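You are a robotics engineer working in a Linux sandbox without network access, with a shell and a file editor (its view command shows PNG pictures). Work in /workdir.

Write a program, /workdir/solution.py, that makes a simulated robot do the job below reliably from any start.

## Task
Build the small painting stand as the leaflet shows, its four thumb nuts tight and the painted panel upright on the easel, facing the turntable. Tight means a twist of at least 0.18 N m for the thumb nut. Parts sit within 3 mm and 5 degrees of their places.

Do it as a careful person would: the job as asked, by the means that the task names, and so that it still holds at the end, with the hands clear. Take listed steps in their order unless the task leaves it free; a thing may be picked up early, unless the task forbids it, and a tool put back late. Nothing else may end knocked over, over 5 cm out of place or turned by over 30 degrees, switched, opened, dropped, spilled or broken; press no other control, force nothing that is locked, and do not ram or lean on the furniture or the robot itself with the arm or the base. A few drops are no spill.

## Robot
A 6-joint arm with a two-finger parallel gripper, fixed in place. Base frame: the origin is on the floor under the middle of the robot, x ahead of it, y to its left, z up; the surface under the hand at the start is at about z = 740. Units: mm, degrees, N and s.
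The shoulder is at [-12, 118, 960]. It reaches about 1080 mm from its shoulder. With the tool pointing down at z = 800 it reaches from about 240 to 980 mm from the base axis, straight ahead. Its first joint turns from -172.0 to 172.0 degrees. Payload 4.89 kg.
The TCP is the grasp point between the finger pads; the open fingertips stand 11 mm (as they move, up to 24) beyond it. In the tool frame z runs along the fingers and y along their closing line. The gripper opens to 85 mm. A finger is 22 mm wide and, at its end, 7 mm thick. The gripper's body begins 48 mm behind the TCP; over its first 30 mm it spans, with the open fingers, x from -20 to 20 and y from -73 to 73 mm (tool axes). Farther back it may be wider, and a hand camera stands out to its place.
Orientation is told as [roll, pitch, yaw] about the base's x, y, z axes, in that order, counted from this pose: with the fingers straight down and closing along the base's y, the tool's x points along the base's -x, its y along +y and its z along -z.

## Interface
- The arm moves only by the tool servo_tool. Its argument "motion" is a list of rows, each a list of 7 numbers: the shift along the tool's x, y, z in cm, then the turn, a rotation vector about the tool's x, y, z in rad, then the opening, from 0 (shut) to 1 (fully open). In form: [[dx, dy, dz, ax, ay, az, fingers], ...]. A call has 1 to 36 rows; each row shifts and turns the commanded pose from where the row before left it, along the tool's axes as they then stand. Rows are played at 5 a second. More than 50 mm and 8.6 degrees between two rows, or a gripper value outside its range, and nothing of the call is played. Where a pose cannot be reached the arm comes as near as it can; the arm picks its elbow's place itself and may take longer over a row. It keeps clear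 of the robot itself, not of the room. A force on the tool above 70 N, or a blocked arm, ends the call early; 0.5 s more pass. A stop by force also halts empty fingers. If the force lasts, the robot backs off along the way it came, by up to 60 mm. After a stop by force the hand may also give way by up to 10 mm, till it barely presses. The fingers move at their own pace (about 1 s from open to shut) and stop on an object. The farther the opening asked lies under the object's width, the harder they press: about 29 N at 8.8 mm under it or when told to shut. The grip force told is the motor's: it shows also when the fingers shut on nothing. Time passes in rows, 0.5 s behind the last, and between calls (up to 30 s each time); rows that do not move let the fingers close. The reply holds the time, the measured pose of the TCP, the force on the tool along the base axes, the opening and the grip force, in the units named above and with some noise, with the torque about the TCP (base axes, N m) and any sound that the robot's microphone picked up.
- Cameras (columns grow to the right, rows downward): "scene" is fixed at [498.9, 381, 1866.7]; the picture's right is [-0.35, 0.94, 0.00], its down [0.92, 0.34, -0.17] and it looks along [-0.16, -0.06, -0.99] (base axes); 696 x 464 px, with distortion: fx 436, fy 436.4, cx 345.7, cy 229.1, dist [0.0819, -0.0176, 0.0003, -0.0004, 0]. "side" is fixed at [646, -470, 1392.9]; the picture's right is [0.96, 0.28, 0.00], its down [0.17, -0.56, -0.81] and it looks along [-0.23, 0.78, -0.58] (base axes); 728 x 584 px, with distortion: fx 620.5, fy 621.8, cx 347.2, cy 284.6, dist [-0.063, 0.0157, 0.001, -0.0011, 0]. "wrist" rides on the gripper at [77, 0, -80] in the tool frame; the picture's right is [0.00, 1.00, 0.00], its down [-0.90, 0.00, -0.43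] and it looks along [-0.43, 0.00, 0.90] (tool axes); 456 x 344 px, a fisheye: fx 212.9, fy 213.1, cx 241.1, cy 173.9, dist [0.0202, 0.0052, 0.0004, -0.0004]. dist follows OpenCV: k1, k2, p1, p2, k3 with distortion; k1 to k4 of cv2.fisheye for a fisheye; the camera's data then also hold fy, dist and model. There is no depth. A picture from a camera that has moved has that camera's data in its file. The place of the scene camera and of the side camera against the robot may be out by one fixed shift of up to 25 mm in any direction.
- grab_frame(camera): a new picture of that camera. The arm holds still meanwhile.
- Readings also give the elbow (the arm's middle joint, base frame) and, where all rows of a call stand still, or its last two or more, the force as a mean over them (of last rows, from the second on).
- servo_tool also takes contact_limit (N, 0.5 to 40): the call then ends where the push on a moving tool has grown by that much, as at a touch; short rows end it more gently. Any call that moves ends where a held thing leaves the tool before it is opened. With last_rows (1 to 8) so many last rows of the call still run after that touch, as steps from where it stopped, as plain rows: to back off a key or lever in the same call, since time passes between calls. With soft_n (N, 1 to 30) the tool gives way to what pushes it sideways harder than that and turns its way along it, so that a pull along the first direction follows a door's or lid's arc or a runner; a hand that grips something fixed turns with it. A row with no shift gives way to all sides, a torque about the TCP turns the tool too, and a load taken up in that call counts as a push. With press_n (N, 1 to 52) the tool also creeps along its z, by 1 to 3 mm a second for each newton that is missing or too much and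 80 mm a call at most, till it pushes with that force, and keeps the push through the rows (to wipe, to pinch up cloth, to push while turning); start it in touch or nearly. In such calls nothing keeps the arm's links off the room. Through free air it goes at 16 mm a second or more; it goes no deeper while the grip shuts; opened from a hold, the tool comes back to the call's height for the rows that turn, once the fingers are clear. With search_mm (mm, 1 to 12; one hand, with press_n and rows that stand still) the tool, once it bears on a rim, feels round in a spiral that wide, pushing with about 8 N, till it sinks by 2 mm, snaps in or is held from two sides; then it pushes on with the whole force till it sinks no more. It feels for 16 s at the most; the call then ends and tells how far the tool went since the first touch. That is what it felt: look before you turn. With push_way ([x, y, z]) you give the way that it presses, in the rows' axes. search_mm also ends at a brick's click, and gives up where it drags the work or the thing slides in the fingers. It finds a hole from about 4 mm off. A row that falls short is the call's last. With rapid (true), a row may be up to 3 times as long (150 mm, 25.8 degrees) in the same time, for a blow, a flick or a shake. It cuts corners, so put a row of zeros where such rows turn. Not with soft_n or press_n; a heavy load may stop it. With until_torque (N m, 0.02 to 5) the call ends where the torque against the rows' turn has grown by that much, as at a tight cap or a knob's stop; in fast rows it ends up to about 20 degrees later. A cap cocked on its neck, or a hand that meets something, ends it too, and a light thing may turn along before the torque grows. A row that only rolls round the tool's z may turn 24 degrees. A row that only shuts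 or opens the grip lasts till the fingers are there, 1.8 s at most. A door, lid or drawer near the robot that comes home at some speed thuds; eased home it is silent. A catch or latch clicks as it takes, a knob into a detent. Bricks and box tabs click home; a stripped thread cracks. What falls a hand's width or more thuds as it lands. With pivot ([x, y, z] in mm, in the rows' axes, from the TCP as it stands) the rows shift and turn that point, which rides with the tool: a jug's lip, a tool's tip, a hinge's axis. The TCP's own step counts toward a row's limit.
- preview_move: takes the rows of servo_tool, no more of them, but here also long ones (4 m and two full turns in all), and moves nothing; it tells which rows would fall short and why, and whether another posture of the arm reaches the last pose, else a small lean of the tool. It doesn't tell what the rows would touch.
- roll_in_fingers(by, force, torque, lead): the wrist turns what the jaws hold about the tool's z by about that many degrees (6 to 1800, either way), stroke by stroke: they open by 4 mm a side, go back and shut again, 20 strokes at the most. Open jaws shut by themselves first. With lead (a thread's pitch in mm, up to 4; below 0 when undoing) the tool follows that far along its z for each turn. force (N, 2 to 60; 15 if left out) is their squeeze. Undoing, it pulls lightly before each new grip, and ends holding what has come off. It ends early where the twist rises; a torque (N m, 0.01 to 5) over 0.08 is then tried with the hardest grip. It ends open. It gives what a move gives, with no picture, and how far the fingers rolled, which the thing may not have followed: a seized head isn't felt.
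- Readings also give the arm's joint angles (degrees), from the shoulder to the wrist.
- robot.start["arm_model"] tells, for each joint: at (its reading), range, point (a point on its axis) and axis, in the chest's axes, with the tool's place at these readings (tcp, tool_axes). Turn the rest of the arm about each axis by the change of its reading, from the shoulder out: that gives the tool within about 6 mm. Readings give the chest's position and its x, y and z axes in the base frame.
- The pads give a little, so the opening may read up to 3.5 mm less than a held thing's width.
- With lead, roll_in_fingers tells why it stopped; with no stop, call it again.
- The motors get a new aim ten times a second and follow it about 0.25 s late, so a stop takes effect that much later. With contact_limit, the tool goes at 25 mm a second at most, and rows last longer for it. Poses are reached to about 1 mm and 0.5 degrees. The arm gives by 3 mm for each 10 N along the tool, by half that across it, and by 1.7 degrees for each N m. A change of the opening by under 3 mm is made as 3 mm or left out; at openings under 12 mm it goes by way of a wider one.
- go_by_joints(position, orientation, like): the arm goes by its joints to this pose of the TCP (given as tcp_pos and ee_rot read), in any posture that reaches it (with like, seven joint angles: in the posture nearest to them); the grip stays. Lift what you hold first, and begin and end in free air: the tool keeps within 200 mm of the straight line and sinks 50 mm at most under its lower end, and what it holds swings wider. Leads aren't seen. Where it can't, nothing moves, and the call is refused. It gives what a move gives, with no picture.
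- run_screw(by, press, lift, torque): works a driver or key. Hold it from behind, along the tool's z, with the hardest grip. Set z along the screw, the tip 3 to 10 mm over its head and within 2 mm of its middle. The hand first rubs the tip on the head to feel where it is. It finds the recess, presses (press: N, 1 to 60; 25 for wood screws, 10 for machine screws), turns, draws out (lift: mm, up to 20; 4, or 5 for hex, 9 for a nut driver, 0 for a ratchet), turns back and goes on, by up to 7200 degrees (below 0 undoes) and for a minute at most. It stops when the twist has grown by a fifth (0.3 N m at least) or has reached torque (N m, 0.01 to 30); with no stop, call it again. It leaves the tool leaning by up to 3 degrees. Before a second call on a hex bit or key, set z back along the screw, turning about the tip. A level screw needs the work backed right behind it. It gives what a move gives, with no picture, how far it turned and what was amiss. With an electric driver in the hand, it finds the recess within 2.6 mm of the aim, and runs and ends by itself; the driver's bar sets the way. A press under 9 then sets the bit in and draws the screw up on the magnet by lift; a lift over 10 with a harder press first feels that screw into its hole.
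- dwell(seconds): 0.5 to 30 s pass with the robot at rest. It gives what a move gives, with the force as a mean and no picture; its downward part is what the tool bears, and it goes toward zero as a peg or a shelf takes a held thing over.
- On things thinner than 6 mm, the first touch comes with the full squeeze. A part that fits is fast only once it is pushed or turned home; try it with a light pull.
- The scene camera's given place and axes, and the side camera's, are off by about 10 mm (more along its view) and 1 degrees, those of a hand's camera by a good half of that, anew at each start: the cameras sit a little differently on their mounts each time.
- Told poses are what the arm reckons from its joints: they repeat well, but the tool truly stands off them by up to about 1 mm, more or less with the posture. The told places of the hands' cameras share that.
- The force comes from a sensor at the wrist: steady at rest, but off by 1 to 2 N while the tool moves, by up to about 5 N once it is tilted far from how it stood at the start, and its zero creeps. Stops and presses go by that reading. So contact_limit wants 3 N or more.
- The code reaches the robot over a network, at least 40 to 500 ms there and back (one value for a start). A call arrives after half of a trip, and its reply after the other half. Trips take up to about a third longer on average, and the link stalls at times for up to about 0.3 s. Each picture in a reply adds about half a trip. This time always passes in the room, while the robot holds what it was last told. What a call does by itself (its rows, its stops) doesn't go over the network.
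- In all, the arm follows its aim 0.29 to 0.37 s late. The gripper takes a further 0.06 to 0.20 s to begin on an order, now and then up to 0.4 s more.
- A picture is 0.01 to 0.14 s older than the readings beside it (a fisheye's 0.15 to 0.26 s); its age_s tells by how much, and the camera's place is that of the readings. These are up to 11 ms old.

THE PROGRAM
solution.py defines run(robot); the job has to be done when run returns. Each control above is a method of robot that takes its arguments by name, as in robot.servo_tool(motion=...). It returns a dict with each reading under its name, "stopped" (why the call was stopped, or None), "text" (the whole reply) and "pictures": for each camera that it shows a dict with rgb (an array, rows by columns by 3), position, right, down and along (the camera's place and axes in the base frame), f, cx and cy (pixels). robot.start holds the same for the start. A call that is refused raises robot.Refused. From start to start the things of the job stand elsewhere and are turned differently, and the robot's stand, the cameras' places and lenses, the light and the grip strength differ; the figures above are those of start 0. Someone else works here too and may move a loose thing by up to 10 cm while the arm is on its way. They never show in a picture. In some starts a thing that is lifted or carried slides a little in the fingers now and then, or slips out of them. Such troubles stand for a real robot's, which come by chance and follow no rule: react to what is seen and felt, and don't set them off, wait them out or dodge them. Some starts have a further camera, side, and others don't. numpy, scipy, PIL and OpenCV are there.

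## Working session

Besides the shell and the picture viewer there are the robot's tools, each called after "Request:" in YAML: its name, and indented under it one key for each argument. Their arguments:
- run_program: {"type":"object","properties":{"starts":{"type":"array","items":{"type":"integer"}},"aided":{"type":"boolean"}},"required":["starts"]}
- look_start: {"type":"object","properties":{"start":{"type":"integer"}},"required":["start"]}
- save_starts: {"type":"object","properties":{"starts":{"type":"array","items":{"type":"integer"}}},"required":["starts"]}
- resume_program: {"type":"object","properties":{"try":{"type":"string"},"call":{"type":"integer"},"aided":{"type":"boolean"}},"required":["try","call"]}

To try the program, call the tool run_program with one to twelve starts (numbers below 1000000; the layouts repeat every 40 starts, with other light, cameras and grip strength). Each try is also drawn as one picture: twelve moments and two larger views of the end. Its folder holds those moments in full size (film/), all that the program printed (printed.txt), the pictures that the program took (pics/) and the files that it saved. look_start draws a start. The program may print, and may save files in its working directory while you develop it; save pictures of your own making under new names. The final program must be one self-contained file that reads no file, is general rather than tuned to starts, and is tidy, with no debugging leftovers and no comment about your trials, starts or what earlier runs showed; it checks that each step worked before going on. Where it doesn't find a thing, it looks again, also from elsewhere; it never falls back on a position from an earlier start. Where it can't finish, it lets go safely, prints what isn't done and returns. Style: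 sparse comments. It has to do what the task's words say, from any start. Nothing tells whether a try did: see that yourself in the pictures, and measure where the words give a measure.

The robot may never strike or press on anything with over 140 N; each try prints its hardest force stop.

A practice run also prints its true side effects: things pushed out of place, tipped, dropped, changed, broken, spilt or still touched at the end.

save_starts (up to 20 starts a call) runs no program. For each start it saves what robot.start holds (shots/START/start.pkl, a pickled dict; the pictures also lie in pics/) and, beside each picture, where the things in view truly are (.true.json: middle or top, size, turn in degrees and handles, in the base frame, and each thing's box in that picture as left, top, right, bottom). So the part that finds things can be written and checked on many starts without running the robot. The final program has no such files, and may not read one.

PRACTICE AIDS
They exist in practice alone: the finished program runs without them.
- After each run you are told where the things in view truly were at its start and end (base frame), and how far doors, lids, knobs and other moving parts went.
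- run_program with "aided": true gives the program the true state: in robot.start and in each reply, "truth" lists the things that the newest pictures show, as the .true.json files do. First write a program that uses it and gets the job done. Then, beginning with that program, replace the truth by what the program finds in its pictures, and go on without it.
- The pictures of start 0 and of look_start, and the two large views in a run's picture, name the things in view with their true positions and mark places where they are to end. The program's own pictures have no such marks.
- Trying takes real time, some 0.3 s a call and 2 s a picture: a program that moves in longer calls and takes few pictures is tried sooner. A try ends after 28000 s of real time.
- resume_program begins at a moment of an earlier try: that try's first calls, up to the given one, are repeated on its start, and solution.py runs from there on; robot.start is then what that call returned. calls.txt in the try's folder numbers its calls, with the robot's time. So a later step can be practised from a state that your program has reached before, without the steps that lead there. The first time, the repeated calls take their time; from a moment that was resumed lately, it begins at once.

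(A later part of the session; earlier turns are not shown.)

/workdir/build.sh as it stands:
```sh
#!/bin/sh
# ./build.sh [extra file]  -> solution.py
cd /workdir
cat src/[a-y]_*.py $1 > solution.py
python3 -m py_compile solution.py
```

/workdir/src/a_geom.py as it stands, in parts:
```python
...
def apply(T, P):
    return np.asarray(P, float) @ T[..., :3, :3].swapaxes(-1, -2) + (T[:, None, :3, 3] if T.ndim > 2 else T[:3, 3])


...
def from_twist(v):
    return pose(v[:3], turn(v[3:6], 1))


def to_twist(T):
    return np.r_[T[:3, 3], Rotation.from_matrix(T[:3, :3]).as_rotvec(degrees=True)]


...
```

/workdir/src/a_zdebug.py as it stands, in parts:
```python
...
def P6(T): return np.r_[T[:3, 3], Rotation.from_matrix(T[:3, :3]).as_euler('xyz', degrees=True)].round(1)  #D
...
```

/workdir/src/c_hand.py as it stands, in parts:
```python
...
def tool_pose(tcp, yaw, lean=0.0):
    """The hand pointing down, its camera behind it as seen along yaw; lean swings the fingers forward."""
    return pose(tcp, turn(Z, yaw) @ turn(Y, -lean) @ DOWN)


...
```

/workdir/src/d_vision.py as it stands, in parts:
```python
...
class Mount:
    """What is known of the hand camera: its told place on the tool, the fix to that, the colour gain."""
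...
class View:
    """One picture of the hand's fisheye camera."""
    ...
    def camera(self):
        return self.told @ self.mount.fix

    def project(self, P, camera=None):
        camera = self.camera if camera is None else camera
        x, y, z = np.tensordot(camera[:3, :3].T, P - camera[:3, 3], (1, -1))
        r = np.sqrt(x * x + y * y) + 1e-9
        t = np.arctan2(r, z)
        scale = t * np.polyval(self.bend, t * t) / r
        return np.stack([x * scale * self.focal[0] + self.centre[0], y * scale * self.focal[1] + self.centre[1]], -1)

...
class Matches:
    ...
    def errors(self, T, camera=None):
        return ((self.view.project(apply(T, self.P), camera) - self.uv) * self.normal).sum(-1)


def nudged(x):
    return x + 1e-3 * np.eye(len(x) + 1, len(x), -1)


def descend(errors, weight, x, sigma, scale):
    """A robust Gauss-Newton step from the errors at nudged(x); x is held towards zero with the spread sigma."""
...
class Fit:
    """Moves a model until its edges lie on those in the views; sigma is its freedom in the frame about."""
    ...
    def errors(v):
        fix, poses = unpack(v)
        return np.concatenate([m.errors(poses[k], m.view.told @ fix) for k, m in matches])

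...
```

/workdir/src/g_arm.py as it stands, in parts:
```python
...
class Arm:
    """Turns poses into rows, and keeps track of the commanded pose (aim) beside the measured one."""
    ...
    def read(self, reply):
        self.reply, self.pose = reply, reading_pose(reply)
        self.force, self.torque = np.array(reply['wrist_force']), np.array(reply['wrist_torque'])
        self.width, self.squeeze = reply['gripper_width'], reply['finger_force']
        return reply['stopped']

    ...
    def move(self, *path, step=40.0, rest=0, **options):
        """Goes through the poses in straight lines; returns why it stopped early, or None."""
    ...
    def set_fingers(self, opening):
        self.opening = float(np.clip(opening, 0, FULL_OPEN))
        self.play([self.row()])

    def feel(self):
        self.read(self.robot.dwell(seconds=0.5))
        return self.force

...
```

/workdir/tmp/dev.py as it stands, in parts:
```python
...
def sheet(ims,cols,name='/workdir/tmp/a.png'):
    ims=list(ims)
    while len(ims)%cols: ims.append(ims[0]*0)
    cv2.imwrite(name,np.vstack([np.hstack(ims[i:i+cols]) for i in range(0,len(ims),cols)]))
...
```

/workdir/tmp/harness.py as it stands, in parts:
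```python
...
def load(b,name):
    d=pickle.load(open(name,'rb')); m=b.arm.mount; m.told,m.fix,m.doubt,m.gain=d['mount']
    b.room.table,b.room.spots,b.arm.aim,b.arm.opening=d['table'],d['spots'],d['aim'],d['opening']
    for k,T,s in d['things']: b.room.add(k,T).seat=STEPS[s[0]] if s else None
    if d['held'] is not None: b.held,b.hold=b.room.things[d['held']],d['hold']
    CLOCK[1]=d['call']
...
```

Request:
run_program:
  starts: [1,15,21]

```text
start 1: the program ran to its end; ended at 274 s after 123 calls; force stops 0; side effects: none; picture: runs/016_start1/film.png
truly, at the start (base frame, mm): steel base plate middle [348.0, 407.0, 772.0], turned 132.0 degrees; truss rib middle [448.0, 267.0, 768.0], turned -45.0 degrees; truss rib middle [476.0, 238.0, 768.0], turned -45.0 degrees; deck plate middle [233.0, 607.0, 758.0], turned -53.0 degrees; ring arm middle [627.0, 117.0, 757.0], turned -47.0 degrees; easel cheek middle [508.0, 214.0, 812.0], turned -45.0 degrees; easel cheek middle [537.0, 186.0, 812.0], turned -45.0 degrees; cross bar middle [602.0, 509.0, 751.0], turned 169.0 degrees; cross bar middle [506.0, 463.0, 751.0], turned 140.0 degrees; small turntable middle [133.0, 460.0, 750.0], turned -94.0 degrees; rinse cup middle [223.0, 907.0, 766.0], turned -149.0 degrees; palette dish middle [322.0, 792.0, 749.0], turned -114.0 degrees; painted panel middle [632.0, 366.0, 834.0], turned -45.0 degrees; thumb nut middle [78.0, 817.0, 753.0], turned 45.0 degrees; thumb nut middle [149.0, 776.0, 760.0], turned 95.0 degrees; thumb nut middle [75.0, 498.0, 748.0], turned 47.0 degrees
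truly, at the end (base frame, mm): steel base plate middle [348.0, 406.0, 772.0], turned 131.0 degrees; truss rib middle [301.0, 458.0, 761.0], turned -49.0 degrees; truss rib middle [394.0, 353.0, 761.0], turned -49.0 degrees; deck plate middle [348.0, 406.0, 781.0], turned 131.0 degrees; ring arm middle [282.0, 482.0, 788.0], turned 131.0 degrees; easel cheek middle [508.0, 214.0, 812.0], turned -45.0 degrees; easel cheek middle [537.0, 186.0, 812.0], turned -45.0 degrees; cross bar middle [602.0, 509.0, 751.0], turned 169.0 degrees; cross bar middle [506.0, 463.0, 751.0], turned 140.0 degrees; small turntable middle [133.0, 460.0, 750.0], turned -94.0 degrees; rinse cup middle [223.0, 907.0, 766.0], turned -149.0 degrees; palette dish middle [322.0, 792.0, 749.0], turned -114.0 degrees; painted panel middle [632.0, 366.0, 834.0], turned -45.0 degrees; thumb nut middle [78.0, 817.0, 753.0], turned 45.0 degrees; thumb nut middle [149.0, 776.0, 760.0], turned 95.0 degrees; thumb nut middle [75.0, 498.0, 748.0], turned 47.0 degrees

start 15: the program ran to its end; ended at 80 s after 28 calls; force stops 0; side effects: none; picture: runs/016_start15/film.png
truly, at the start (base frame, mm): steel base plate middle [595.0, 41.0, 772.0], turned -163.0 degrees; truss rib middle [385.0, -133.0, 768.0], turned -90.0 degrees; truss rib middle [386.0, -173.0, 768.0], turned -90.0 degrees; deck plate middle [496.0, 298.0, 758.0], turned -88.0 degrees; ring arm middle [504.0, -346.0, 757.0], turned -86.0 degrees; easel cheek middle [392.0, -213.0, 812.0], turned -90.0 degrees; easel cheek middle [392.0, -253.0, 812.0], turned -90.0 degrees; cross bar middle [380.0, -71.0, 751.0], turned 31.0 degrees; cross bar middle [658.0, -276.0, 751.0], turned 102.0 degrees; small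 turntable middle [457.0, 461.0, 754.0], turned -94.0 degrees; rinse cup middle [626.0, 450.0, 778.0], turned -97.0 degrees; palette dish middle [699.0, 277.0, 749.0], turned -120.0 degrees; painted panel middle [586.0, -192.0, 834.0], turned -90.0 degrees; thumb nut middle [356.0, 171.0, 748.0], turned -139.0 degrees; thumb nut middle [644.0, 359.0, 748.0], turned 105.0 degrees; thumb nut middle [286.0, 479.0, 753.0], turned 93.0 degrees
truly, at the end (base frame, mm): steel base plate middle [595.0, 41.0, 772.0], turned -163.0 degrees; truss rib middle [385.0, -133.0, 768.0], turned -90.0 degrees; truss rib middle [386.0, -173.0, 768.0], turned -90.0 degrees; deck plate middle [496.0, 298.0, 758.0], turned -88.0 degrees; ring arm middle [504.0, -346.0, 757.0], turned -86.0 degrees; easel cheek middle [392.0, -213.0, 812.0], turned -90.0 degrees; easel cheek middle [392.0, -253.0, 812.0], turned -90.0 degrees; cross bar middle [380.0, -71.0, 751.0], turned 31.0 degrees; cross bar middle [658.0, -276.0, 751.0], turned 102.0 degrees; small turntable middle [457.0, 461.0, 754.0], turned -94.0 degrees; rinse cup middle [626.0, 450.0, 778.0], turned -97.0 degrees; palette dish middle [699.0, 277.0, 749.0], turned -120.0 degrees; painted panel middle [586.0, -192.0, 834.0], turned -90.0 degrees; thumb nut middle [356.0, 171.0, 748.0], turned -139.0 degrees; thumb nut middle [644.0, 359.0, 748.0], turned 105.0 degrees; thumb nut middle [286.0, 479.0, 753.0], turned 93.0 degrees
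trouble 0 it is not to be found

start 21: the program ran to its end; ended at 228 s after 96 calls; force stops 0; side effects: stand deck is still touched; picture: runs/016_start21/film.png
truly, at the start (base frame, mm): steel base plate middle [506.0, 508.0, 772.0], turned 69.0 degrees; truss rib middle [513.0, 261.0, 768.0], turned -44.0 degrees; truss rib middle [542.0, 233.0, 768.0], turned -44.0 degrees; deck plate middle [296.0, 631.0, 758.0], turned -45.0 degrees; ring arm middle [781.0, 196.0, 757.0], turned -43.0 degrees; easel cheek middle [575.0, 210.0, 812.0], turned -44.0 degrees; easel cheek middle [604.0, 182.0, 812.0], turned -44.0 degrees; cross bar middle [707.0, 397.0, 751.0], turned -44.0 degrees; cross bar middle [663.0, 331.0, 762.0], turned -44.0 degrees; small turntable middle [141.0, 707.0, 754.0], turned -50.0 degrees; rinse cup middle [274.0, 870.0, 766.0], turned 75.0 degrees; palette dish middle [362.0, 837.0, 749.0], turned 42.0 degrees; painted panel middle [695.0, 364.0, 834.0], turned -44.0 degrees; thumb nut middle [92.0, 623.0, 760.0], turned -26.0 degrees; thumb nut middle [60.0, 563.0, 748.0], turned -176.0 degrees; thumb nut middle [183.0, 767.0, 760.0], turned 92.0 degrees
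truly, at the end (base frame, mm): steel base plate middle [506.0, 508.0, 772.0], turned 69.0 degrees; truss rib middle [530.0, 574.0, 761.0], turned -111.0 degrees; truss rib middle [481.0, 443.0, 761.0], turned -111.0 degrees; deck plate middle [514.0, 511.0, 805.0], turned 69.0 degrees; ring arm middle [781.0, 196.0, 757.0], turned -43.0 degrees; easel cheek middle [575.0, 210.0, 812.0], turned -44.0 degrees; easel cheek middle [603.0, 182.0, 812.0], turned -44.0 degrees; cross bar middle [707.0, 397.0, 751.0], turned -44.0 degrees; cross bar middle [663.0, 331.0, 762.0], turned -44.0 degrees; small turntable middle [141.0, 707.0, 754.0], turned -50.0 degrees; rinse cup middle [274.0, 870.0, 766.0], turned 75.0 degrees; palette dish middle [362.0, 837.0, 749.0], turned 42.0 degrees; painted panel middle [694.0, 364.0, 834.0], turned -44.0 degrees; thumb nut middle [92.0, 623.0, 760.0], turned -26.0 degrees; thumb nut middle [60.0, 563.0, 748.0], turned -176.0 degrees; thumb nut middle [183.0, 767.0, 760.0], turned 92.0 degrees
trouble 2 it does not go in
```

```bash
cd /workdir && for s in 1 21 15; do echo == $s; grep -v -E "^ +0 |^ *[0-9]+ +[0-9]+ (board|ring|rack|rib|cheek|panel|turntable|cup|dish|bar|nut) " runs/016_start$s/log.txt | cut -c1-420; done; grep -E " (rack|rib|cheek|panel) <" runs/016_start15/log.txt
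```

```text
== 1
 28    43 CK 0
 28    43 STEP 0 rib
 32    81 inspect rib <[448.6 267.4 758. -0. -0. -44.9] d[-0. 0. -0. -0. 0. 0.] e0.91 c0.85 s0.64 n171>
 35    90 pick <[448.4 267.8 758. 0. 0. 135. ] d[-0.2 0.4 0. -0. 0. -0. ] e1.00 c0.93 s0.97 n105> 0.07 [ 0. 0. 34.2 180. 0. 90. ]
 40    97 grip 6.10 35.30 [-0.2 0.4 0.8] [-1. -0.9 0.3 -0.2 0.2 -0.1]
 44   103 hold <[303.5 460.5 771.7 -0. 0.1 131.8] d[ 0.5 1.3 -0.2 0.1 0.1 0. ] e1.00 c0.03 s0.51 n53>
 44   103 stand base <[348.9 408. 751.6 -0. -0. 131.6] d[ 0.1 0.2 0.1 0. -0. -0.1] e0.97 c0.76 s0.87 n263>
 45   104 entry 9.15 [-0.7 -0.7 9.1 -0. 0.1 0.2] [-0.7 0.4 0.5]
 46   106 down stopped in row 7: the force on the tool changed by as much as was asked; the commanded pose now lies on the row's line, as far along as the tool got 4.55 [-0.6 -0.7 4.5 0.1 0.1 0.1] [-0.3 0.6 2.2] [-0.1 0. 0. ]
 47   116 search time: 116.2 tcp_pos: [303.5, 459.4, 784.8] ee_rot: [1.0, 0.4, 41.5] wrist_force: [-0.5, 1.5, 1.0] mean force: [-0.9, 0.4, 8.24] wrist_torque: [0.0, 0.06, 0.04] gripper_width: 6.1 finger_force: 35.8 joint angles: [46.6, 24.4, 0.0, 120.3, 144.4, 88.9, 5.1] elbow: [176.1, 131.9, 1347.1] joints allow a -0.55 [ 0.4 1.5 -0.5 0.4 -0.9 -0.2] [-0.5 1.5 1. ]
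 50   119 check <[302.4 459.5 751.7 -0.1 0.3 131.7] d[-0. -0.8 0.1 -0.2 -0.3 0. ] e1.00 c0.24 s0.62 n124> [ 0.4 1.5 -0.5 0.4 -0.9 -0.2]
 50   119 stand base <[349. 407.8 751.3 -0. -0.1 131.7] d[ 0.1 -0.2 -0.3 0. 0. 0.1] e0.99 c0.79 s0.89 n284>
 51   120 CK 1 cpu 47.38
 51   120 STEP 1 rib
 56   133 inspect rib <[476.5 239.4 758.5 -0. -0. -45.1] d[-0.1 0.1 -0. -0. -0. 0.1] e0.89 c0.85 s0.66 n244>
 59   140 pick <[476.8 239.7 758.5 0. -0. 135. ] d[ 0.3 0.3 0. -0. 0. 0.1] e1.00 c0.93 s0.96 n101> 2.29 [ 0. 30. 34.2 180. 0. 90. ]
 64   147 grip 6.10 35.30 [-0.7 0.5 0.8] [ 0.9 -0.2 -0.6 0.1 0.1 0.2]
 68   152 hold <[395. 355.5 771.7 -0.1 -0.2 131.3] d[ 0.7 1.2 -0.2 -0.1 0.2 0.3] e1.00 c0.03 s0.51 n49>
 68   152 stand base <[348.8 407.7 751.7 -0. -0.1 131.8] d[-0.2 -0.1 0.4 -0. 0. 0.1] e0.83 c0.63 s0.73 n136>
 69   154 entry 8.83 [ 0.2 0.9 8.8 -0. -0.1 -0.1] [-0.6 0.5 0.2]
 70   156 down stopped in row 7: the force on the tool changed by as much as was asked; the commanded pose now lies on the row's line, as far along as the tool got 3.53 [ 1. 0.3 3.6 -0.1 -0.2 -0.2] [-0.9 1. -0.5] [-0. -0. -0.]
 71   174 search time: 173.6 tcp_pos: [371.9, 333.5, 786.1] ee_rot: [0.1, -0.3, 41.6] wrist_force: [-3.8, 5.8, 8.6] mean force: [-1.5, 1.33, 7.7] wrist_torque: [0.13, -0.06, 0.03] gripper_width: 6.1 finger_force: 35.2 joint angles: [29.7, 18.3, 0.0, 130.7, 149.3, 89.8, -11.9] elbow: [172.0, 72.0, 1364.0] joints allo -0.07 [ 0.3 1.8 0. -0.2 -0.1 -0.6] [-3.8 5.8 8.6]
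 74   177 check <[395.2 355.2 751.4 -0.1 -0.1 131.7] d[-0.2 -0.4 -0.1 0. -0. -0.1] e0.97 c0.14 s0.55 n98> [ 0.3 1.8 0. -0.2 -0.1 -0.6]
 74   177 stand base <[348.4 407.1 751.9 -0. -0.1 131.5] d[-0.4 -0.6 0.3 0. 0. -0.3] e0.88 c0.66 s0.77 n196>
 75   178 CK 2 cpu 53.22
 75   178 STEP 2 deck
 80   187 inspect deck <[233.3 607.3 762.7 0. -0. -53.4] d[ 0. 0. 0. 0. -0. 0.] e0.93 c0.88 s0.66 n1101>
 83   193 pick <[233.4 607.2 762.3 -0. -0. -53.4] d[ 0.1 -0.2 -0.4 -0. -0. -0. ] e0.97 c0.85 s0.91 n384> 0.40 [ 0. 2. 11.9 180. 0. 90. ]
 88   201 grip 24.00 37.10 [-0.1 0.8 0.5] [ 0.8 2.3 4.9 -0.6 0.1 0.4]
 92   210 hold <[350.8 407.1 824.7 0.2 0.9 131.5] d[-2.2 1.3 -0.1 0.4 -0. -0.2] e0.96 c0.93 s0.95 n304>
 92   210 stand base <[348.3 407.9 751.9 -0. -0.1 131.1] d[-0. 0.8 -0. 0. -0. -0.5] e0.93 c-0.30 s0.32 n14>
 93   212 entry 28.22 [-2.3 1.4 28.2 -0.1 0.6 -0.5] [-0.4 0.3 -3. ]
 94   213 down stopped in row 4: the force on the tool changed by as much as was asked; the commanded pose now lies on the row's line, as far along as the tool got 26.52 [-1.6 1.4 26.5 0. -0. -0.4] [ 0. 0.2 -3.3] [-0.1 0. 0. ]
 95   220 search time: 220.5 tcp_pos: [344.8, 403.2, 791.8] ee_rot: [0.1, 0.3, 41.2] wrist_force: [-0.4, 0.3, -2.6] mean force: [-0.65, -0.11, 3.58] wrist_torque: [-0.05, -0.05, 0.0] gripper_width: 23.7 finger_force: 36.5 joint angles: [39.0, 21.1, 0.0, 124.2, 144.9, 89.9, -2.2] elbow: [175.0, 102.0, 1357.1] joints -1.08 [ 0.8 0.2 -1.1 0.2 0.4 -0.1] [-0.4 0.3 -2.6]
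 98   223 check <[348.9 407.1 785.2 -0. -0.2 131.3] d[ 0.5 0. -0.7 0.1 0. -0.2] e0.97 c0.91 s0.94 n373> [ 0.8 0.2 -1.1 0.2 0.4 -0.1]
 98   223 stand deck <[348.9 407.1 785.2 -0. -0.1 131.3] d[ 0.5 0. -0.8 0. 0. -0.2] e0.97 c0.91 s0.94 n373>
 99   225 CK 3 cpu 55.71
 99   225 STEP 3 ring
104   235 inspect ring <[607. 140.8 760.6 0. 0. -47.3] d[-0. -0. 0.1 0. 0. 0. ] e0.96 c0.74 s0.60 n708>
107   246 pick <[606.8 140.4 760.5 0. -0. -47.3] d[-0.3 -0.3 -0.2 0. -0. 0. ] e0.92 c0.88 s0.90 n274> 2.66 [ -0.5 0. 18.4 180. 0. 90. ]
112   254 grip 30.70 36.40 [-0.8 0.2 0.8] [ 0.6 -0.1 1.3 0.1 -0.1 -0.1]
116   263 hold <[305. 461.2 826.5 -0.2 -0.7 131. ] d[-2.1 1.2 -0.2 -0.2 -0.4 0.2] e0.86 c0.61 s0.73 n151>
116   263 stand deck <[349.3 407.1 785.3 -0.1 -0.1 131.4] d[ 0.4 0.1 0.2 0. -0.1 0.1] e0.98 c0.89 s0.93 n282>
117   265 entry 23.50 [-0.2 -0.4 23.5 -0.4 -0.2 0.1] [-0.5 0.2 -0.5]
118   267 down stopped in row 6: the force on the tool changed by as much as was asked; the commanded pose now lies on the row's line, as far along as the tool got 18.80 [ 0.3 -0.1 18.8 -0.1 -0.3 -0. ] [-0.9 0.3 0.5] [-0.1 -0.1 0. ]
119   270 search time: 270.1 tcp_pos: [301.5, 457.1, 808.4] ee_rot: [-0.1, 0.0, 41.5] wrist_force: [-0.9, 0.0, 2.4] mean force: [-2.49, -0.62, 5.33] wrist_torque: [-0.07, -0.07, 0.01] gripper_width: 30.7 finger_force: 36.4 joint angles: [47.1, 21.2, 0.0, 120.1, 141.3, 90.1, 5.6] elbow: [159.9, 118.0, 1356.0] joints 0.10 [ 0.8 0.2 0.1 -0.1 0. -0. ] [-0.9 0. 2.4]
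122   273 check <[303.5 459.6 791.4 -0. -0.1 131.5] d[ 0.4 -0.1 -0.1 -0.1 0. 0.2] e0.89 c0.52 s0.71 n262> [ 0.8 0.2 0.1 -0.1 0. -0. ]
122   273 stand deck <[349.1 407.1 785.1 -0.1 -0.1 131.3] d[-0.3 -0. -0.3 0. -0. -0. ] e0.93 c0.88 s0.90 n360>
123   274 CK 4 cpu 58.79
== 21
 26    43 CK 0
 26    43 STEP 0 rib
 30    80 inspect rib <[514.1 262.7 758. -0. -0. -43.8] d[-0.3 0.3 0.2 -0. -0. -0.1] e0.84 c0.73 s0.60 n244>
 32    85 inspect rib <[513.7 263.2 758.5 -0. -0. -43.8] d[-0.1 0.1 -0. -0. -0. 0. ] e0.94 c0.81 s0.71 n244>
 35    92 pick <[513.6 263.4 758.3 -0. 0.1 136.1] d[-0.1 0.3 -0.2 -0. -0.1 -0.1] e0.96 c0.90 s0.93 n115> 0.22 [ 0. 0. 34.2 -180. 0. 90. ]
 40   100 grip 5.90 36.50 [ 0.6 -0.8 0.1] [-0.1 -0. 1. 0. -0.1 -0.1]
 44   106 hold <[530.8 577. 770.5 -0.3 -0.2 69.2] d[-0. 0.5 0. -0.1 -0.3 -0.1] e0.39 c0.00 s0.20 n67>
 44   106 stand base <[506.9 510.4 752.1 -0. -0. 69.3] d[ 0.3 -0.1 0.3 0. -0.1 0.1] e0.93 c0.74 s0.84 n260>
 45   108 entry 7.45 [-0. 0.4 7.4 -0.3 -0.1 -0.1] [-0.6 -0.4 -0.2]
 46   110 down stopped in row 6: the force on the tool changed by as much as was asked; the commanded pose now lies on the row's line, as far along as the tool got 3.95 [ 0.3 0.6 3.9 -0.3 -0.1 -0.1] [-0.3 0.1 0.2] [ 0. -0. 0.]
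 47   114 search time: 114.1 tcp_pos: [532.1, 573.7, 784.2] ee_rot: [0.3, -0.2, -20.8] wrist_force: [0.5, 0.0, 1.0] mean force: [-0.46, -0.49, 7.52] wrist_torque: [-0.02, -0.07, 0.01] gripper_width: 5.9 finger_force: 36.4 joint angles: [40.2, 46.7, 0.0, 78.5, 125.5, 90.0, 61.0] elbow: [292.0, 205.0, 1252.0] joints a -1.15 [-1.3 -1.2 -1.2 -0.4 -0.3 -0.1] [0.5 0. 1. ]
 50   117 check <[531.6 575.5 751.9 -0.1 0.7 69.2] d[-0.1 -0.3 -0.2 -0.7 0.2 -0.1] e1.00 c0.15 s0.57 n140> [-1.3 -1.2 -1.2 -0.4 -0.3 -0.1]
 50   117 stand base <[506.7 510.5 751.7 -0. -0.1 69.2] d[-0.2 0.1 -0.3 0. -0. -0.1] e0.92 c0.69 s0.81 n284>
 51   118 CK 1 cpu 47.36
 51   118 STEP 1 rib
 56   128 inspect rib <[542.7 235.4 758.9 -0. -0. -43.8] d[-0. 0. -0. -0. 0. 0.] e0.92 c0.86 s0.76 n244>
 59   133 pick <[542.7 235.5 758.8 0. 0.1 136. ] d[ 0.1 0.2 -0.1 -0. -0. -0.2] e0.96 c0.95 s0.95 n84> 2.49 [ -0. 45. 34.2 180. 0. 90. ]
 64   140 grip 5.90 36.60 [-0.8 0.1 -0.5] [-0.4 -0.1 -0.4 -0.1 -0.1 -0.1]
 68   147 hold <[481. 445.6 771.3 0.2 -0.2 69.4] d[ 0.6 0.3 0.2 -0. 0.1 0. ] e0.20 c0.02 s0.11 n32>
 68   147 stand base <[506.4 510.7 752.2 -0. -0.1 69.1] d[-0.3 0.1 0.5 0. -0. -0.1] e0.84 c0.51 s0.67 n142>
 69   148 entry 9.05 [ 0.2 0.4 8.9 0.2 -0.2 0.3] [ 0. -0.2 0.2]
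 70   150 down stopped in row 7: the force on the tool changed by as much as was asked; the commanded pose now lies on the row's line, as far along as the tool got 4.45 [ 0.2 -0. 4.4 0.1 -0.2 0.3] [-0.8 0.1 0.5] [-0. -0.1 0. ]
 71   159 search time: 158.6 tcp_pos: [441.7, 458.5, 786.3] ee_rot: [-0.2, 0.3, -20.9] wrist_force: [-0.5, 0.3, -0.1] mean force: [-0.69, -0.2, 7.88] wrist_torque: [0.05, 0.03, 0.0] gripper_width: 5.9 finger_force: 36.4 joint angles: [37.2, 31.6, 0.0, 106.9, 138.1, 89.8, 58.1] elbow: [233.1, 140.0, 1321.9] joints al -0.55 [-1.6 -1.9 -0.9 0.5 0.2 -0. ] [-0.5 0.3 -0.1]
 74   161 check <[482.9 444.4 751.8 -0. 1. 69.1] d[ 1.5 -0.7 -0.3 -1. 0.4 -0. ] e0.99 c0.33 s0.66 n106> [-1.6 -1.9 -0.9 0.5 0.2 -0. ]
 74   161 stand base <[506.6 510.5 752. -0. -0.1 69.1] d[ 0.3 -0.2 -0.3 0. 0. 0. ] e0.90 c0.64 s0.77 n193>
 75   163 CK 2 cpu 51.15
 75   163 STEP 2 deck
 80   171 inspect deck <[296. 632.7 762.7 0. 0. -45. ] d[ 0. 0. 0. 0. -0. -0.] e0.99 c0.77 s0.63 n1122>
 83   175 pick <[295.9 633.2 762.6 0. 0.1 -45. ] d[-0.2 0.5 -0.1 0.1 0. 0.1] e0.98 c0.89 s0.93 n357> 0.35 [ -0. 2. 11.9 180. 0. -90. ]
 88   183 grip 24.10 37.70 [-0.8 -0.5 -0.4] [-0.7 -0.6 0.3 0.1 0. -0.1]
 92   190 hold <[509.7 510.2 828.8 0.1 0.1 68.9] d[ 0.7 2.2 -0.4 -0.1 -0. 0. ] e0.91 c0.71 s0.81 n277>
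 92   190 stand base <[506.5 510. 751.9 -0. -0.1 69.2] d[-0.1 -0.5 -0. -0. -0. 0. ] e1.00 c-0.13 s0.43 n8>
 93   192 entry 30.72 [-0.1 -1.2 30.7 -0.2 -0.2 0.2] [-0.5 0.4 -3.4]
 94   194 down stopped in row 7: the force on the tool changed by as much as was asked; the commanded pose now lies on the row's line, as far along as the tool got 26.12 [ 0.5 -1.3 26.1 -0. -0.5 0.2] [ 0.2 -0.3 -2. ] [0.2 0.1 0. ]
 95   211 search time: 211.3 tcp_pos: [508.4, 514.7, 821.2] ee_rot: [-2.8, 0.5, 160.5] wrist_force: [-1.5, 2.0, 4.3] mean force: [-0.53, -0.52, 4.31] wrist_torque: [0.11, -0.23, 0.07] gripper_width: 24.1 finger_force: 37.3 joint angles: [37.2, 36.2, 0.0, 92.4, 131.3, 88.9, -123.3] elbow: [256.1, 156.8, 1303.0] joint 24.01 [ 3.1 -3.7 24. -0.4 -2.6 1.4] [-1.5 2. 4.3]
 96   228 search time: 228.1 tcp_pos: [509.6, 512.7, 820.7] ee_rot: [-2.9, 0.4, 159.1] wrist_force: [-0.1, 0.6, 1.1] mean force: [-0.62, -0.33, 4.4] wrist_torque: [0.12, -0.56, 0.02] gripper_width: 24.1 finger_force: 37.1 joint angles: [37.0, 36.2, 0.0, 92.6, 131.5, 88.8, -122.1] elbow: [256.1, 156.8, 1303.0] joints 23.52 [ 1.6 -5.5 23.4 -0.3 -2.7 -0. ] [-0.1 0.6 1.1]
 96   228 TROUBLE it does not go in
== 15
 22    35 CK 0
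 22    35 STEP 0 rib
 26    74 inspect rib <[ 385.6 -133. 759. -0. -0. -89.9] d[ 0. 0.6 0.3 -0. 0. 0.4] e0.89 c0.77 s0.58 n169>
 28    80 inspect rib <[ 385.5 -133.9 757.9 -0. -0. -89.8] d[-0.2 -0. -0.2 -0. 0. 0.6] e0.91 c0.75 s0.58 n167>
 28    80 TROUBLE it is not to be found
 22    35 rack <[ 458. -193.4 760.7 -0.2 -0.4 -89.7] d[ 3.3 -0.3 2.2 -0.4 0.2 0.3] e0.76 c0.34 s1.10 n1315>
 22    35 rib <[ 385.1 -133.4 758.7 -0.4 -0.1 -90.1] d[ 1.4 0.2 -1.8 0.3 0.2 -0.4] e0.89 c0.74 s0.81 n333>
 22    35 rib <[ 385.7 -173.8 760.2 0.1 0.4 -90.1] d[ 1.7 -0.3 -0.5 0.8 -0.3 -0.4] e0.89 c0.73 s0.81 n372>
 22    35 cheek <[ 390.9 -213.8 760.5 -0.8 -0.3 -90.2] d[ 1.3 -0.2 -0.5 0.1 0.6 -0.5] e0.73 c0.50 s0.62 n668>
 22    35 cheek <[ 391.8 -253.6 760.1 -0.4 -0.1 -90.3] d[ 1.7 -0.1 -1.2 0.2 0.2 -0.5] e0.81 c0.61 s0.71 n634>
 22    35 panel <[ 589.7 -193.2 742.4 2.5 0.1 -90.2] d[ 5.5 -1. -4.9 0.5 -2.7 -0.4] e0.84 c0.33 s0.58 n630>
 26    74 inspect rib <[ 385.6 -133. 759. -0. -0. -89.9] d[ 0. 0.6 0.3 -0. 0. 0.4] e0.89 c0.77 s0.58 n169>
 28    80 inspect rib <[ 385.5 -133.9 757.9 -0. -0. -89.8] d[-0.2 -0. -0.2 -0. 0. 0.6] e0.91 c0.75 s0.58 n167>
```

```bash
cd /workdir && ls runs/016_start21/pics | tr '\n' ' ' | cut -c1-600; echo; cat runs/016_start21/pics/$(ls runs/016_start21/pics | grep json | tail -1); echo; sed -n '44,50p' runs/016_start21/calls.txt | cut -c1-900
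```

```text
000_scene.json 000_scene.png 000_side.json 000_side.png 000_wrist.json 000_wrist.png 002_wrist.json 002_wrist.png 005_wrist.json 005_wrist.png 007_wrist.json 007_wrist.png 009_wrist.json 009_wrist.png 012_wrist.json 012_wrist.png 014_wrist.json 014_wrist.png 016_wrist.json 016_wrist.png 019_wrist.json 019_wrist.png 022_wrist.json 022_wrist.png 024_wrist.json 024_wrist.png 027_wrist.json 027_wrist.png 029_wrist.json 029_wrist.png 032_wrist.json 032_wrist.png 035_wrist.json 035_wrist.png 037_wrist.json 037_wrist.png 040_wrist.json 040_wrist.png 044_wrist.json 044_wrist.png 055_wrist.json 055_wri

{"position": [577.9, 484.5, 920.2], "right": [-0.3614, -0.9324, 0.0009], "down": [-0.8413, 0.3265, 0.4309], "along": [-0.402, 0.1549, -0.9024], "f": 212.9, "cx": 241.1, "cy": 173.9, "fy": 213.1, "dist": [0.0202, 0.0052, 0.0004, -0.0004], "model": "fisheye", "age_s": 0.204}
44 106.2 s grab_frame
45 107.8 s servo_tool
46 109.7 s servo_tool
47 114.1 s servo_tool
48 115.1 s servo_tool
49 116.6 s servo_tool
50 116.7 s grab_frame
```

```bash
cd /workdir && cat >> tmp/dev.py <<'EOF'
def load_run(run):
    d=pickle.load(open(f'/workdir/runs/{run}/ck0.pkl','rb')); m=Mount(d['mount'][0]); m.fix,m.doubt,m.gain=d['mount'][1:]
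    calls=[int(l.split()[0]) for l in open(f'/workdir/runs/{run}/calls.txt') if 'grab_frame' in l]
    fs=sorted(f for f in glob.glob(f'/workdir/runs/{run}/pics/*_wrist.json') if '000_' not in f); pics={}
    for c,f in zip(calls,fs):
        p=json.load(open(f)); p['rgb']=cv2.imread(f[:-4]+'png')[:,:,::-1].copy(); pics[c]=p
    return d,m,pics
EOF
cat > tmp/t8.py <<'EOF'
exec(open('/workdir/tmp/dev.py').read())
for run,nb,extra in (('016_start21',26,{44:6,50:20,68:6,74:20}),('016_start1',28,{44:6,50:20,68:6,74:20})):
    d,m,pics=load_run(run); T={k:P for k,P,_ in d['things']}
    print(run,to_twist(m.fix),list(pics))
    views={c:View(p,m,extra.get(c,85)) for c,p in pics.items() if c<=83}
    bodies=[('base',T['base']),('deck',T['deck'])]
    def solve(keys,free_f,label,tilt=0):
        ms=[]
        for k,(kind,U) in enumerate(bodies):
            for c in keys:
                v=views[c]
                if np.linalg.norm(v.camera[:3,3]-U[:3,3])<480:
                    f=Fit(kind,U,[v],(3,3,3,.5,.5,1),(3,2,1.5))
                    if f.edge>.6 and f.count>100: ms.append((k,c,f.matches[0]))
        f0=views[keys[0]].focal.copy()
        def err(x):
            o=[]
            for k,c,mm in ms:
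                mm.view.focal=f0*(1+x[18]/100); o.append(mm.errors(bodies[k][1]@from_twist(x[6+6*k:12+6*k]),mm.view.told@from_twist(x[:6]))); mm.view.focal=f0
            return o
        x=np.r_[to_twist(m.fix),np.zeros(13)]; sig=np.r_[[8]*3,[.8]*3,np.tile([30,30,30,tilt,tilt,10],2),free_f]
        for _ in range(3): x=descend(np.array([np.concatenate(err(v)) for v in nudged(x)]),np.hstack([mm.weight for *_,mm in ms]),x,sig,.4)
        print(label,x[:6],'f%',x[18].round(2),'base',(bodies[0][1]@from_twist(x[6:12]))[:3,3],x[9:11],'med',np.median(np.abs(np.concatenate(err(x)))).round(3))
        return x,ms
    sv=[c for c in views if c<=nb]
    solve(sv,0,'survey'); solve(sv,3,'survey+f'); solve(sv,0,'survey+tilt',1); x,ms=solve(list(views),0,'all')
    m.fix=from_twist(x[:6])
    for k,c,mm in ms:
        if k==0:
            U=bodies[0][1]@from_twist(x[6:12]); f=Fit('base',U,[mm.view],(3,3,3,.01,.01,1)); print('  ',c,P6(mm.view.tool)[3:].round(),f.change[[0,1,2,5]])
EOF
python3 tmp/t8.py
```

```text
016_start21 [ 8.05 -1.51  1.34 -0.09  0.39 -0.3 ] [2, 4, 6, 8, 10, 12, 14, 16, 18, 20, 22, 24, 26, 28, 30, 32, 35, 44, 50, 54, 56, 59, 68, 74, 78, 80, 83, 92]
survey [ 8.17 -1.28  1.6  -0.03  0.36 -0.28] f% -0.0 base [506.48 510.37 751.56] [ 0. -0.] med 0.162
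survey+f [ 8.1  -1.27  2.4  -0.03  0.37 -0.27] f% -0.19 base [506.49 510.36 751.46] [ 0. -0.] med 0.163
survey+tilt [ 8.18 -1.15  1.76 -0.    0.36 -0.28] f% -0.0 base [506.44 510.19 751.44] [ 0.06 -0.5 ] med 0.15
all [ 7.96 -1.81  1.51 -0.12  0.39 -0.3 ] f% 0.0 base [506.53 510.44 751.6 ] [-0. -0.] med 0.201
   8 [-180.    0.  -48.] [ 0.75 -0.56  1.64  0.06]
   10 [-180.   -0.  -35.] [-0.34  0.05  0.27 -0.01]
   12 [-180.    0.  -22.] [-1.7   0.79 -0.09  0.03]
   20 [-180.  -20. -116.] [-0.17 -0.05  0.48  0.01]
   22 [180.  24. 174.] [ 0.28 -0.93 -0.55  0.02]
   24 [180. -16. 115.] [0.05 0.24 0.6  0.04]
   26 [-180.    9.   54.] [-0.83 -0.73 -1.21 -0.  ]
   28 [-180.    2.   60.] [-0.12 -0.1  -0.29  0.05]
   30 [180.  17. 150.] [ 0.57  0.22 -0.47 -0.11]
   32 [-180.   16. -120.] [ 0.13 -0.76  0.08 -0.01]
   35 [-180.    0. -134.] [-0.63 -0.47  0.83  0.03]
   44 [180.   0. 159.] [ 0.25 -0.09  0.19  0.1 ]
   50 [180.   0. 159.] [ 0.01 -0.01 -0.27  0.  ]
   54 [180.   2. 150.] [ 0.04 -0.32  0.98 -0.03]
   56 [ 180.   16. -120.] [ 0.13 -1.56  0.47  0.02]
   68 [180.  -0. 159.] [-0.28  0.19  0.39 -0.06]
   74 [-180.   -0.  159.] [-0.06  0.    0.24 -0.03]
   78 [-180.    2.  150.] [ 1.48 -0.2  -1.74  0.13]
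   80 [-180.   16. -120.] [-0.24 -0.54 -0.04  0.02]
   83 [ 180.   -0. -135.] [-0.02 -0.06 -1.03 -0.14]
016_start1 [ 0.95  6.61 -2.71  0.03  0.17 -0.07] [2, 4, 6, 8, 10, 12, 14, 16, 18, 20, 22, 24, 26, 28, 30, 32, 35, 44, 50, 54, 56, 59, 68, 74, 78, 80, 83, 92, 98, 102, 104, 107, 116, 122]
survey [ 1.18  6.38 -2.66 -0.    0.14 -0.07] f% 0.0 base [348.94 407.94 751.46] [-0. -0.] med 0.145
survey+f [ 1.09  6.42 -3.65 -0.01  0.15 -0.07] f% 0.24 base [348.95 407.96 751.59] [-0. -0.] med 0.145
survey+tilt [ 1.23  6.4  -2.72 -0.01  0.13 -0.07] f% 0.0 base [348.97 407.9  751.55] [-0.04 -0.17] med 0.144
all [ 1.16  6.44 -2.64  0.01  0.1  -0.06] f% -0.0 base [348.85 407.81 751.49] [-0. -0.] med 0.205
   8 [-180.   -0.  -17.] [ 0.18 -0.27 -0.33  0.06]
   10 [-180.   -0.  -30.] [ 0.41  0.31 -0.1   0.03]
   12 [180.  -0. -43.] [ 0.22  0.47 -0.31  0.03]
   14 [-180.   -0.  -56.] [0.24 0.45 0.03 0.01]
   22 [-180.  -20. -111.] [ 0.1   0.02 -0.06  0.05]
   24 [180.  24. 179.] [ 2.58 -0.73 -2.47 -0.05]
   26 [180. -16. 119.] [-0.    0.15 -0.04  0.03]
   28 [-180.    9.   59.] [-0.66 -0.28 -0.8  -0.04]
   30 [-180.    2.   60.] [-0.67 -0.15 -1.16 -0.04]
   32 [180.  16. 150.] [ 0.18  0.   -0.07 -0.  ]
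   35 [-180.    0. -135.] [-0.16  0.27  0.21 -0.03]
   44 [-180.   -0. -138.] [-0.    0.14  0.07 -0.06]
   50 [ 179.   -0. -138.] [ 0.01 -0.03 -0.19  0.05]
   54 [-180.    2. -150.] [-0.44 -0.34  0.03  0.02]
   56 [180.  16. 120.] [-0.12 -0.31 -0.38  0.13]
   59 [-180.   -0. -135.] [-0.12 -0.82  1.06 -0.  ]
   68 [ 180.    0. -138.] [-0.04 -0.16  0.    0.14]
   74 [-179.    0. -139.] [-0.47 -0.74  0.24 -0.14]
   78 [-180.    2. -150.] [ 0.33 -0.93 -0.63 -0.22]
   80 [-180.   16.  -60.] [-0.64 -0.67 -0.07 -0.16]
   83 [179.  -0.  36.] [-0.21 -1.07 -0.2  -0.1 ]
```

```bash
cd /workdir && cat > tmp/v2.py <<'EOF'
exec(open('/workdir/tmp/dev.py').read())
ims=[]
for run,cs in (('016_start21',((44,6),(92,24),(50,20))),('016_start1',((44,6),(92,24),(116,31)))):
    d,m,pics=load_run(run)
    for c,w in cs:
        v=View(pics[c],m,w); k=3
        im=cv2.resize(v.rgb[:,:,::-1],None,fx=k,fy=k,interpolation=cv2.INTER_CUBIC)
        for y in (-w/2,w/2,-w/2-13.5,w/2+13.5):
            P=np.array([(11,y,z) for z in np.arange(-14,21,2.)]+([(x,y,2) for x in range(20,73,3)] if w==6 and abs(y)<4 else []))
            for u in v.project(apply(v.tool,P)): cv2.circle(im,tuple(np.round(((u+.5)*k-.5)*16).astype(int).tolist()),18,(0,0,255),-1,cv2.LINE_AA,4)
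        ims.append(im[90:930,440:1000])
sheet(ims,3)
im=cv2.imread('/workdir/tmp/a.png'); cv2.imwrite('/workdir/tmp/a.png',cv2.resize(im,None,fx=.75,fy=.75,interpolation=cv2.INTER_AREA))
EOF
python3 tmp/v2.py
```

```text
(no output)
```

View /workdir/tmp/a.png

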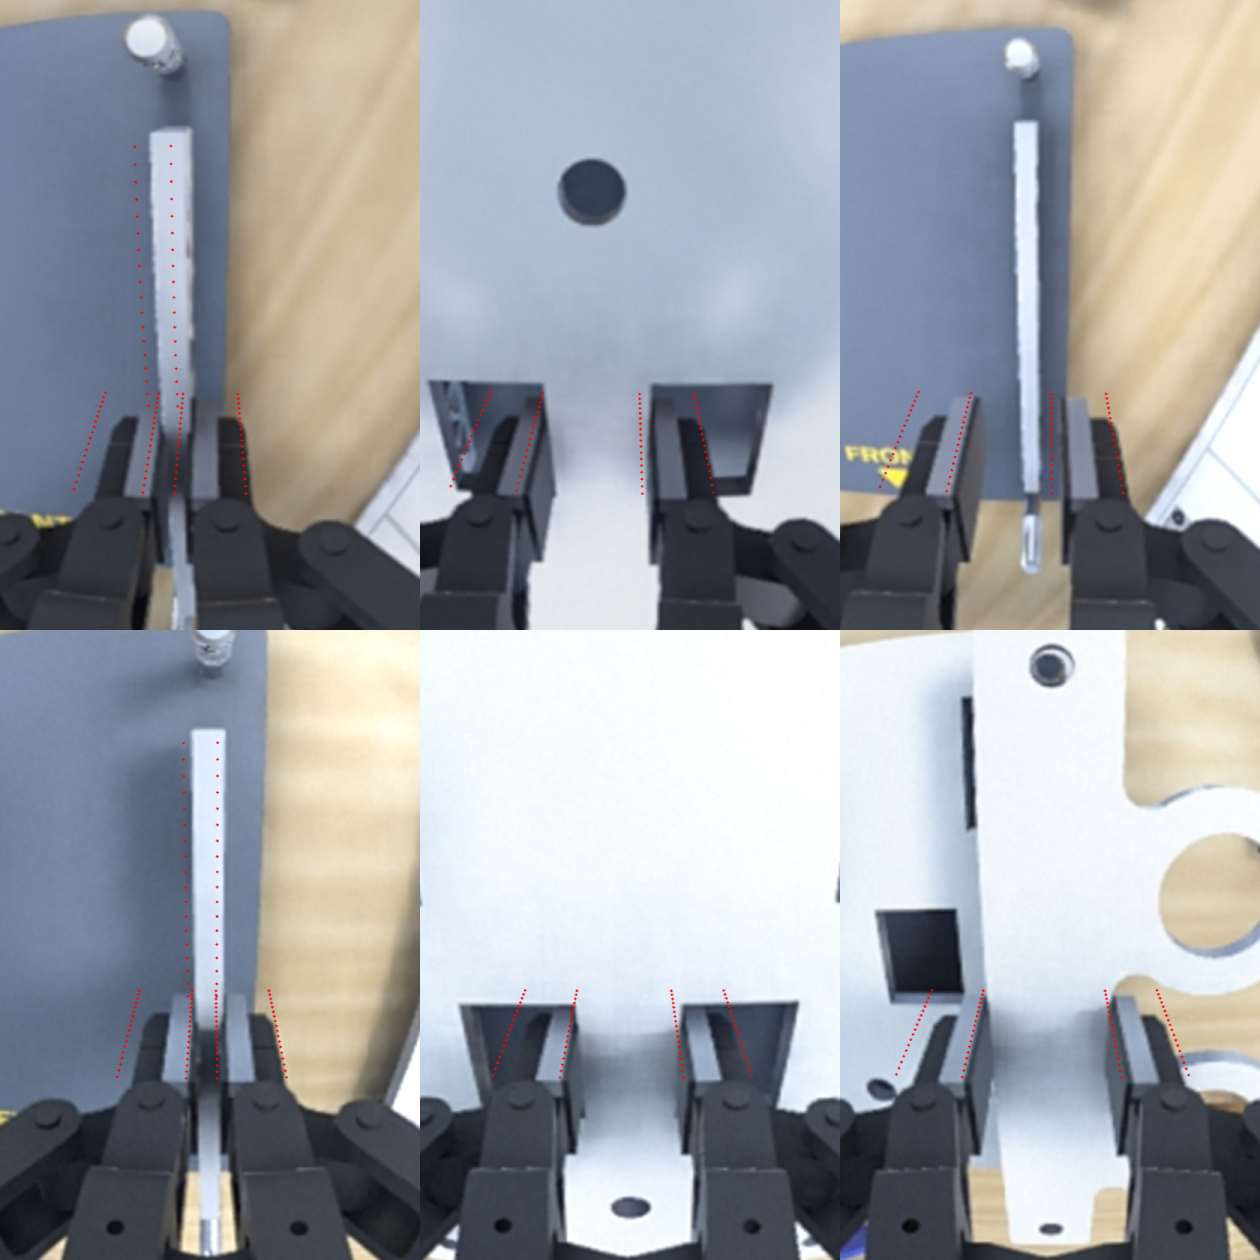

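```bash
cd /workdir && cat > tmp/exp6.py <<'EOF'
import pickle
def run(robot):
    a=Arm(robot); pics=[]
    a.move(tool_pose((506,508,1000),45),rest=2)
    for z,yaws in ((900,range(-90,181,45)),(1010,range(180,-91,-45))):
        for yaw in yaws:
            a.move(tool_pose((506,508,z),yaw),rest=3)
            pics.append((robot.grab_frame(camera='wrist')['pictures']['wrist'],a.width,a.reply['joint angles']))
    a.set_fingers(14); a.feel(); pics.append((robot.grab_frame(camera='wrist')['pictures']['wrist'],a.width,a.reply['joint angles']))
    pickle.dump(pics,open('roll.pkl','wb'))
    a.move(tool_pose((506,508,950),0),rest=3); print(P6(a.pose))
    for k in range(3):
        r=robot.go_by_joints(position=[506+k,508,950],orientation=[0,0,0],like=a.reply['joint angles']); a.read(r); print(r['time'],P6(a.pose))
    print(r['text'])
EOF
./build.sh tmp/exp6.py
```

```text
(no output)
```

Request:
run_program:
  starts: [21]

```text
start 21: the program ran to its end; ended at 50 s after 36 calls; force stops 0; side effects: none; picture: runs/017_start21/film.png
truly, at the start (base frame, mm): steel base plate middle [506.0, 508.0, 772.0], turned 69.0 degrees; truss rib middle [513.0, 261.0, 768.0], turned -44.0 degrees; truss rib middle [542.0, 233.0, 768.0], turned -44.0 degrees; deck plate middle [296.0, 631.0, 758.0], turned -45.0 degrees; ring arm middle [781.0, 196.0, 757.0], turned -43.0 degrees; easel cheek middle [575.0, 210.0, 812.0], turned -44.0 degrees; easel cheek middle [604.0, 182.0, 812.0], turned -44.0 degrees; cross bar middle [707.0, 397.0, 751.0], turned -44.0 degrees; cross bar middle [663.0, 331.0, 762.0], turned -44.0 degrees; small turntable middle [141.0, 707.0, 754.0], turned -50.0 degrees; rinse cup middle [274.0, 870.0, 766.0],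 turned 75.0 degrees; palette dish middle [362.0, 837.0, 749.0], turned 42.0 degrees; painted panel middle [695.0, 364.0, 834.0], turned -44.0 degrees; thumb nut middle [92.0, 623.0, 760.0], turned -26.0 degrees; thumb nut middle [60.0, 563.0, 748.0], turned -176.0 degrees; thumb nut middle [183.0, 767.0, 760.0], turned 92.0 degrees
truly, at the end (base frame, mm): steel base plate middle [506.0, 508.0, 772.0], turned 69.0 degrees; truss rib middle [513.0, 261.0, 768.0], turned -44.0 degrees; truss rib middle [542.0, 233.0, 768.0], turned -44.0 degrees; deck plate middle [296.0, 631.0, 758.0], turned -45.0 degrees; ring arm middle [781.0, 196.0, 757.0], turned -43.0 degrees; easel cheek middle [575.0, 210.0, 812.0], turned -44.0 degrees; easel cheek middle [604.0, 182.0, 812.0], turned -44.0 degrees; cross bar middle [707.0, 397.0, 751.0], turned -44.0 degrees; cross bar middle [663.0, 331.0, 762.0], turned -44.0 degrees; small turntable middle [141.0, 707.0, 754.0], turned -50.0 degrees; rinse cup middle [274.0, 870.0, 766.0], turned 75.0 degrees; palette dish middle [362.0, 837.0, 749.0], turned 42.0 degrees; painted panel middle [695.0, 364.0, 834.0], turned -44.0 degrees; thumb nut middle [92.0, 623.0, 760.0], turned -26.0 degrees; thumb nut middle [60.0, 563.0, 748.0], turned -176.0 degrees; thumb nut middle [183.0, 767.0, 760.0], turned 92.0 degrees
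[ 506.3  508.2  949.9 -179.9   -0.1 -180. ]
48.5 [ 506.4  508.2  949.9 -179.9   -0.1 -180. ]
49.3 [ 507.4  507.9  950.1 -179.9   -0.1 -180. ]
50.2 [ 508.   507.9  950.1 -179.9   -0.1 -180. ]
time: 50.2
tcp_pos: [508.0, 507.9, 950.1]
ee_rot: [-0.1, 0.1, 0.0]
wrist_force: [-0.6, -0.1, -0.1]
wrist_torque: [0.01, -0.08, 0.0]
gripper_width: 14.4
finger_force: 0.2
joint angles: [37.1, 28.0, 0.0, 83.4, 111.2, 90.0, 37.2]
elbow: [215.1, 125.9, 1334.9]
chest position: [-0.1, 0.1, 960.2]
chest axes: [[1.0, 0.0, 0.0], [0.0, 1.0, 0.0], [0.0, 0.0, 1.0]]
```

```bash
cd /workdir && cat > tmp/t9.py <<'EOF'
exec(open('/workdir/tmp/dev.py').read())
d,m,_=load_run('016_start21'); T={k:P for k,P,_ in d['things']}
pics=pickle.load(open('/workdir/runs/017_start21/roll.pkl','rb'))
views=[View(p,m,w) for p,w,q in pics]
print(to_twist(m.fix))
for v,(p,w,q) in zip(views,pics):
    f=Fit('base',T['base'],[v],(5,5,5,.3,.3,1),(8,5,3,2,1.5)); print(P6(v.tool),q,f.change,round(f.edge,2),f.count)
EOF
python3 tmp/t9.py
```

```text
[ 8.05 -1.51  1.34 -0.09  0.39 -0.3 ]
[ 505.3  510.6  899.6 -179.9    0.1   90.1] [37.3, 30.7, 0.0, 87.1, 117.8, 90.1, 127.2] [ 0.08 -0.35  0.06  0.14 -0.1   0.05] 0.91 420
[ 505.2  509.4  899.3 -180.     0.1  134.8] [37.4, 30.7, 0.0, 87.3, 118.0, 90.2, 82.5] [ 0.11  0.16 -0.05  0.2   0.05 -0.  ] 0.95 420
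[ 506.   508.2  900.4 -180.     0.1 -180. ] [37.3, 30.6, 0.0, 87.4, 118.1, 90.1, 37.3] [-0.35  0.06  0.25  0.09 -0.03 -0.04] 0.96 420
[ 507.4  508.1  900.2  180.     0.2 -135. ] [37.3, 30.5, 0.0, 87.5, 118.2, 89.9, -7.7] [-0.39  0.05  0.22 -0.   -0.05 -0.05] 0.96 420
[ 508.6  509.1  900.4 -180.     0.3  -90. ] [37.2, 30.6, 0.0, 87.4, 118.1, 89.8, -52.8] [-0.21 -0.28  0.47  0.    0.01  0.04] 0.93 420
[ 508.7  510.6  900.4 -179.9    0.3  -45.1] [37.2, 30.6, 0.0, 87.2, 117.8, 89.8, -97.7] [-0.27 -0.28  0.36  0.04 -0.11 -0.02] 0.92 420
[ 507.5  511.4  900.2 -179.8   -0.1    0. ] [37.3, 30.6, 0.0, 87.4, 118.1, 90.0, -142.8] [-0.41 -0.45  0.29  0.07 -0.1  -0.01] 0.89 420
[ 507.3  511.3 1010.  -179.8   -0.1    0. ] [37.3, 25.2, 0.0, 78.4, 103.8, 90.0, -142.7] [-0.24  0.05  0.34 -0.   -0.28 -0.02] 0.89 420
[ 508.3  510.2 1009.7 -179.8    0.   -44.8] [37.3, 25.2, 0.0, 78.5, 103.8, 90.0, -97.9] [-0.04 -0.23  0.5   0.06 -0.06 -0.01] 0.9 420
[ 508.   508.6 1009.9 -179.8    0.1  -90. ] [37.3, 25.2, 0.0, 78.5, 103.8, 90.1, -52.7] [-0.38 -0.58  0.91 -0.07 -0.03  0.04] 0.93 420
[ 507.1  507.6 1009.8 -179.8    0.  -134.9] [37.4, 25.3, 0.0, 78.4, 103.7, 90.2, -7.7] [-0.54 -0.25  0.46 -0.13 -0.01 -0.03] 0.98 420
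[ 505.9  508.  1009.8 -179.8    0.  -179.8] [37.4, 25.4, 0.0, 78.2, 103.5, 90.2, 37.1] [-0.54  0.26  0.3   0.08 -0.07 -0.04] 0.97 420
[ 505.   508.7 1010.   179.9   -0.2  135. ] [37.2, 25.2, 0.0, 78.4, 103.8, 89.9, 82.2] [-0.3   0.19  0.5   0.12  0.12 -0.04] 0.96 420
[ 505.1  510.  1009.8 -179.9   -0.2   90. ] [37.3, 25.2, 0.0, 78.4, 103.8, 89.9, 127.2] [-0.18  0.12  0.69  0.18 -0.06  0.02] 0.92 420
[ 505.1  510.  1009.8 -179.9   -0.2   90. ] [37.3, 25.2, 0.0, 78.4, 103.8, 89.9, 127.2] [-0.21  0.15  0.66  0.14 -0.07  0.03] 0.92 420
```

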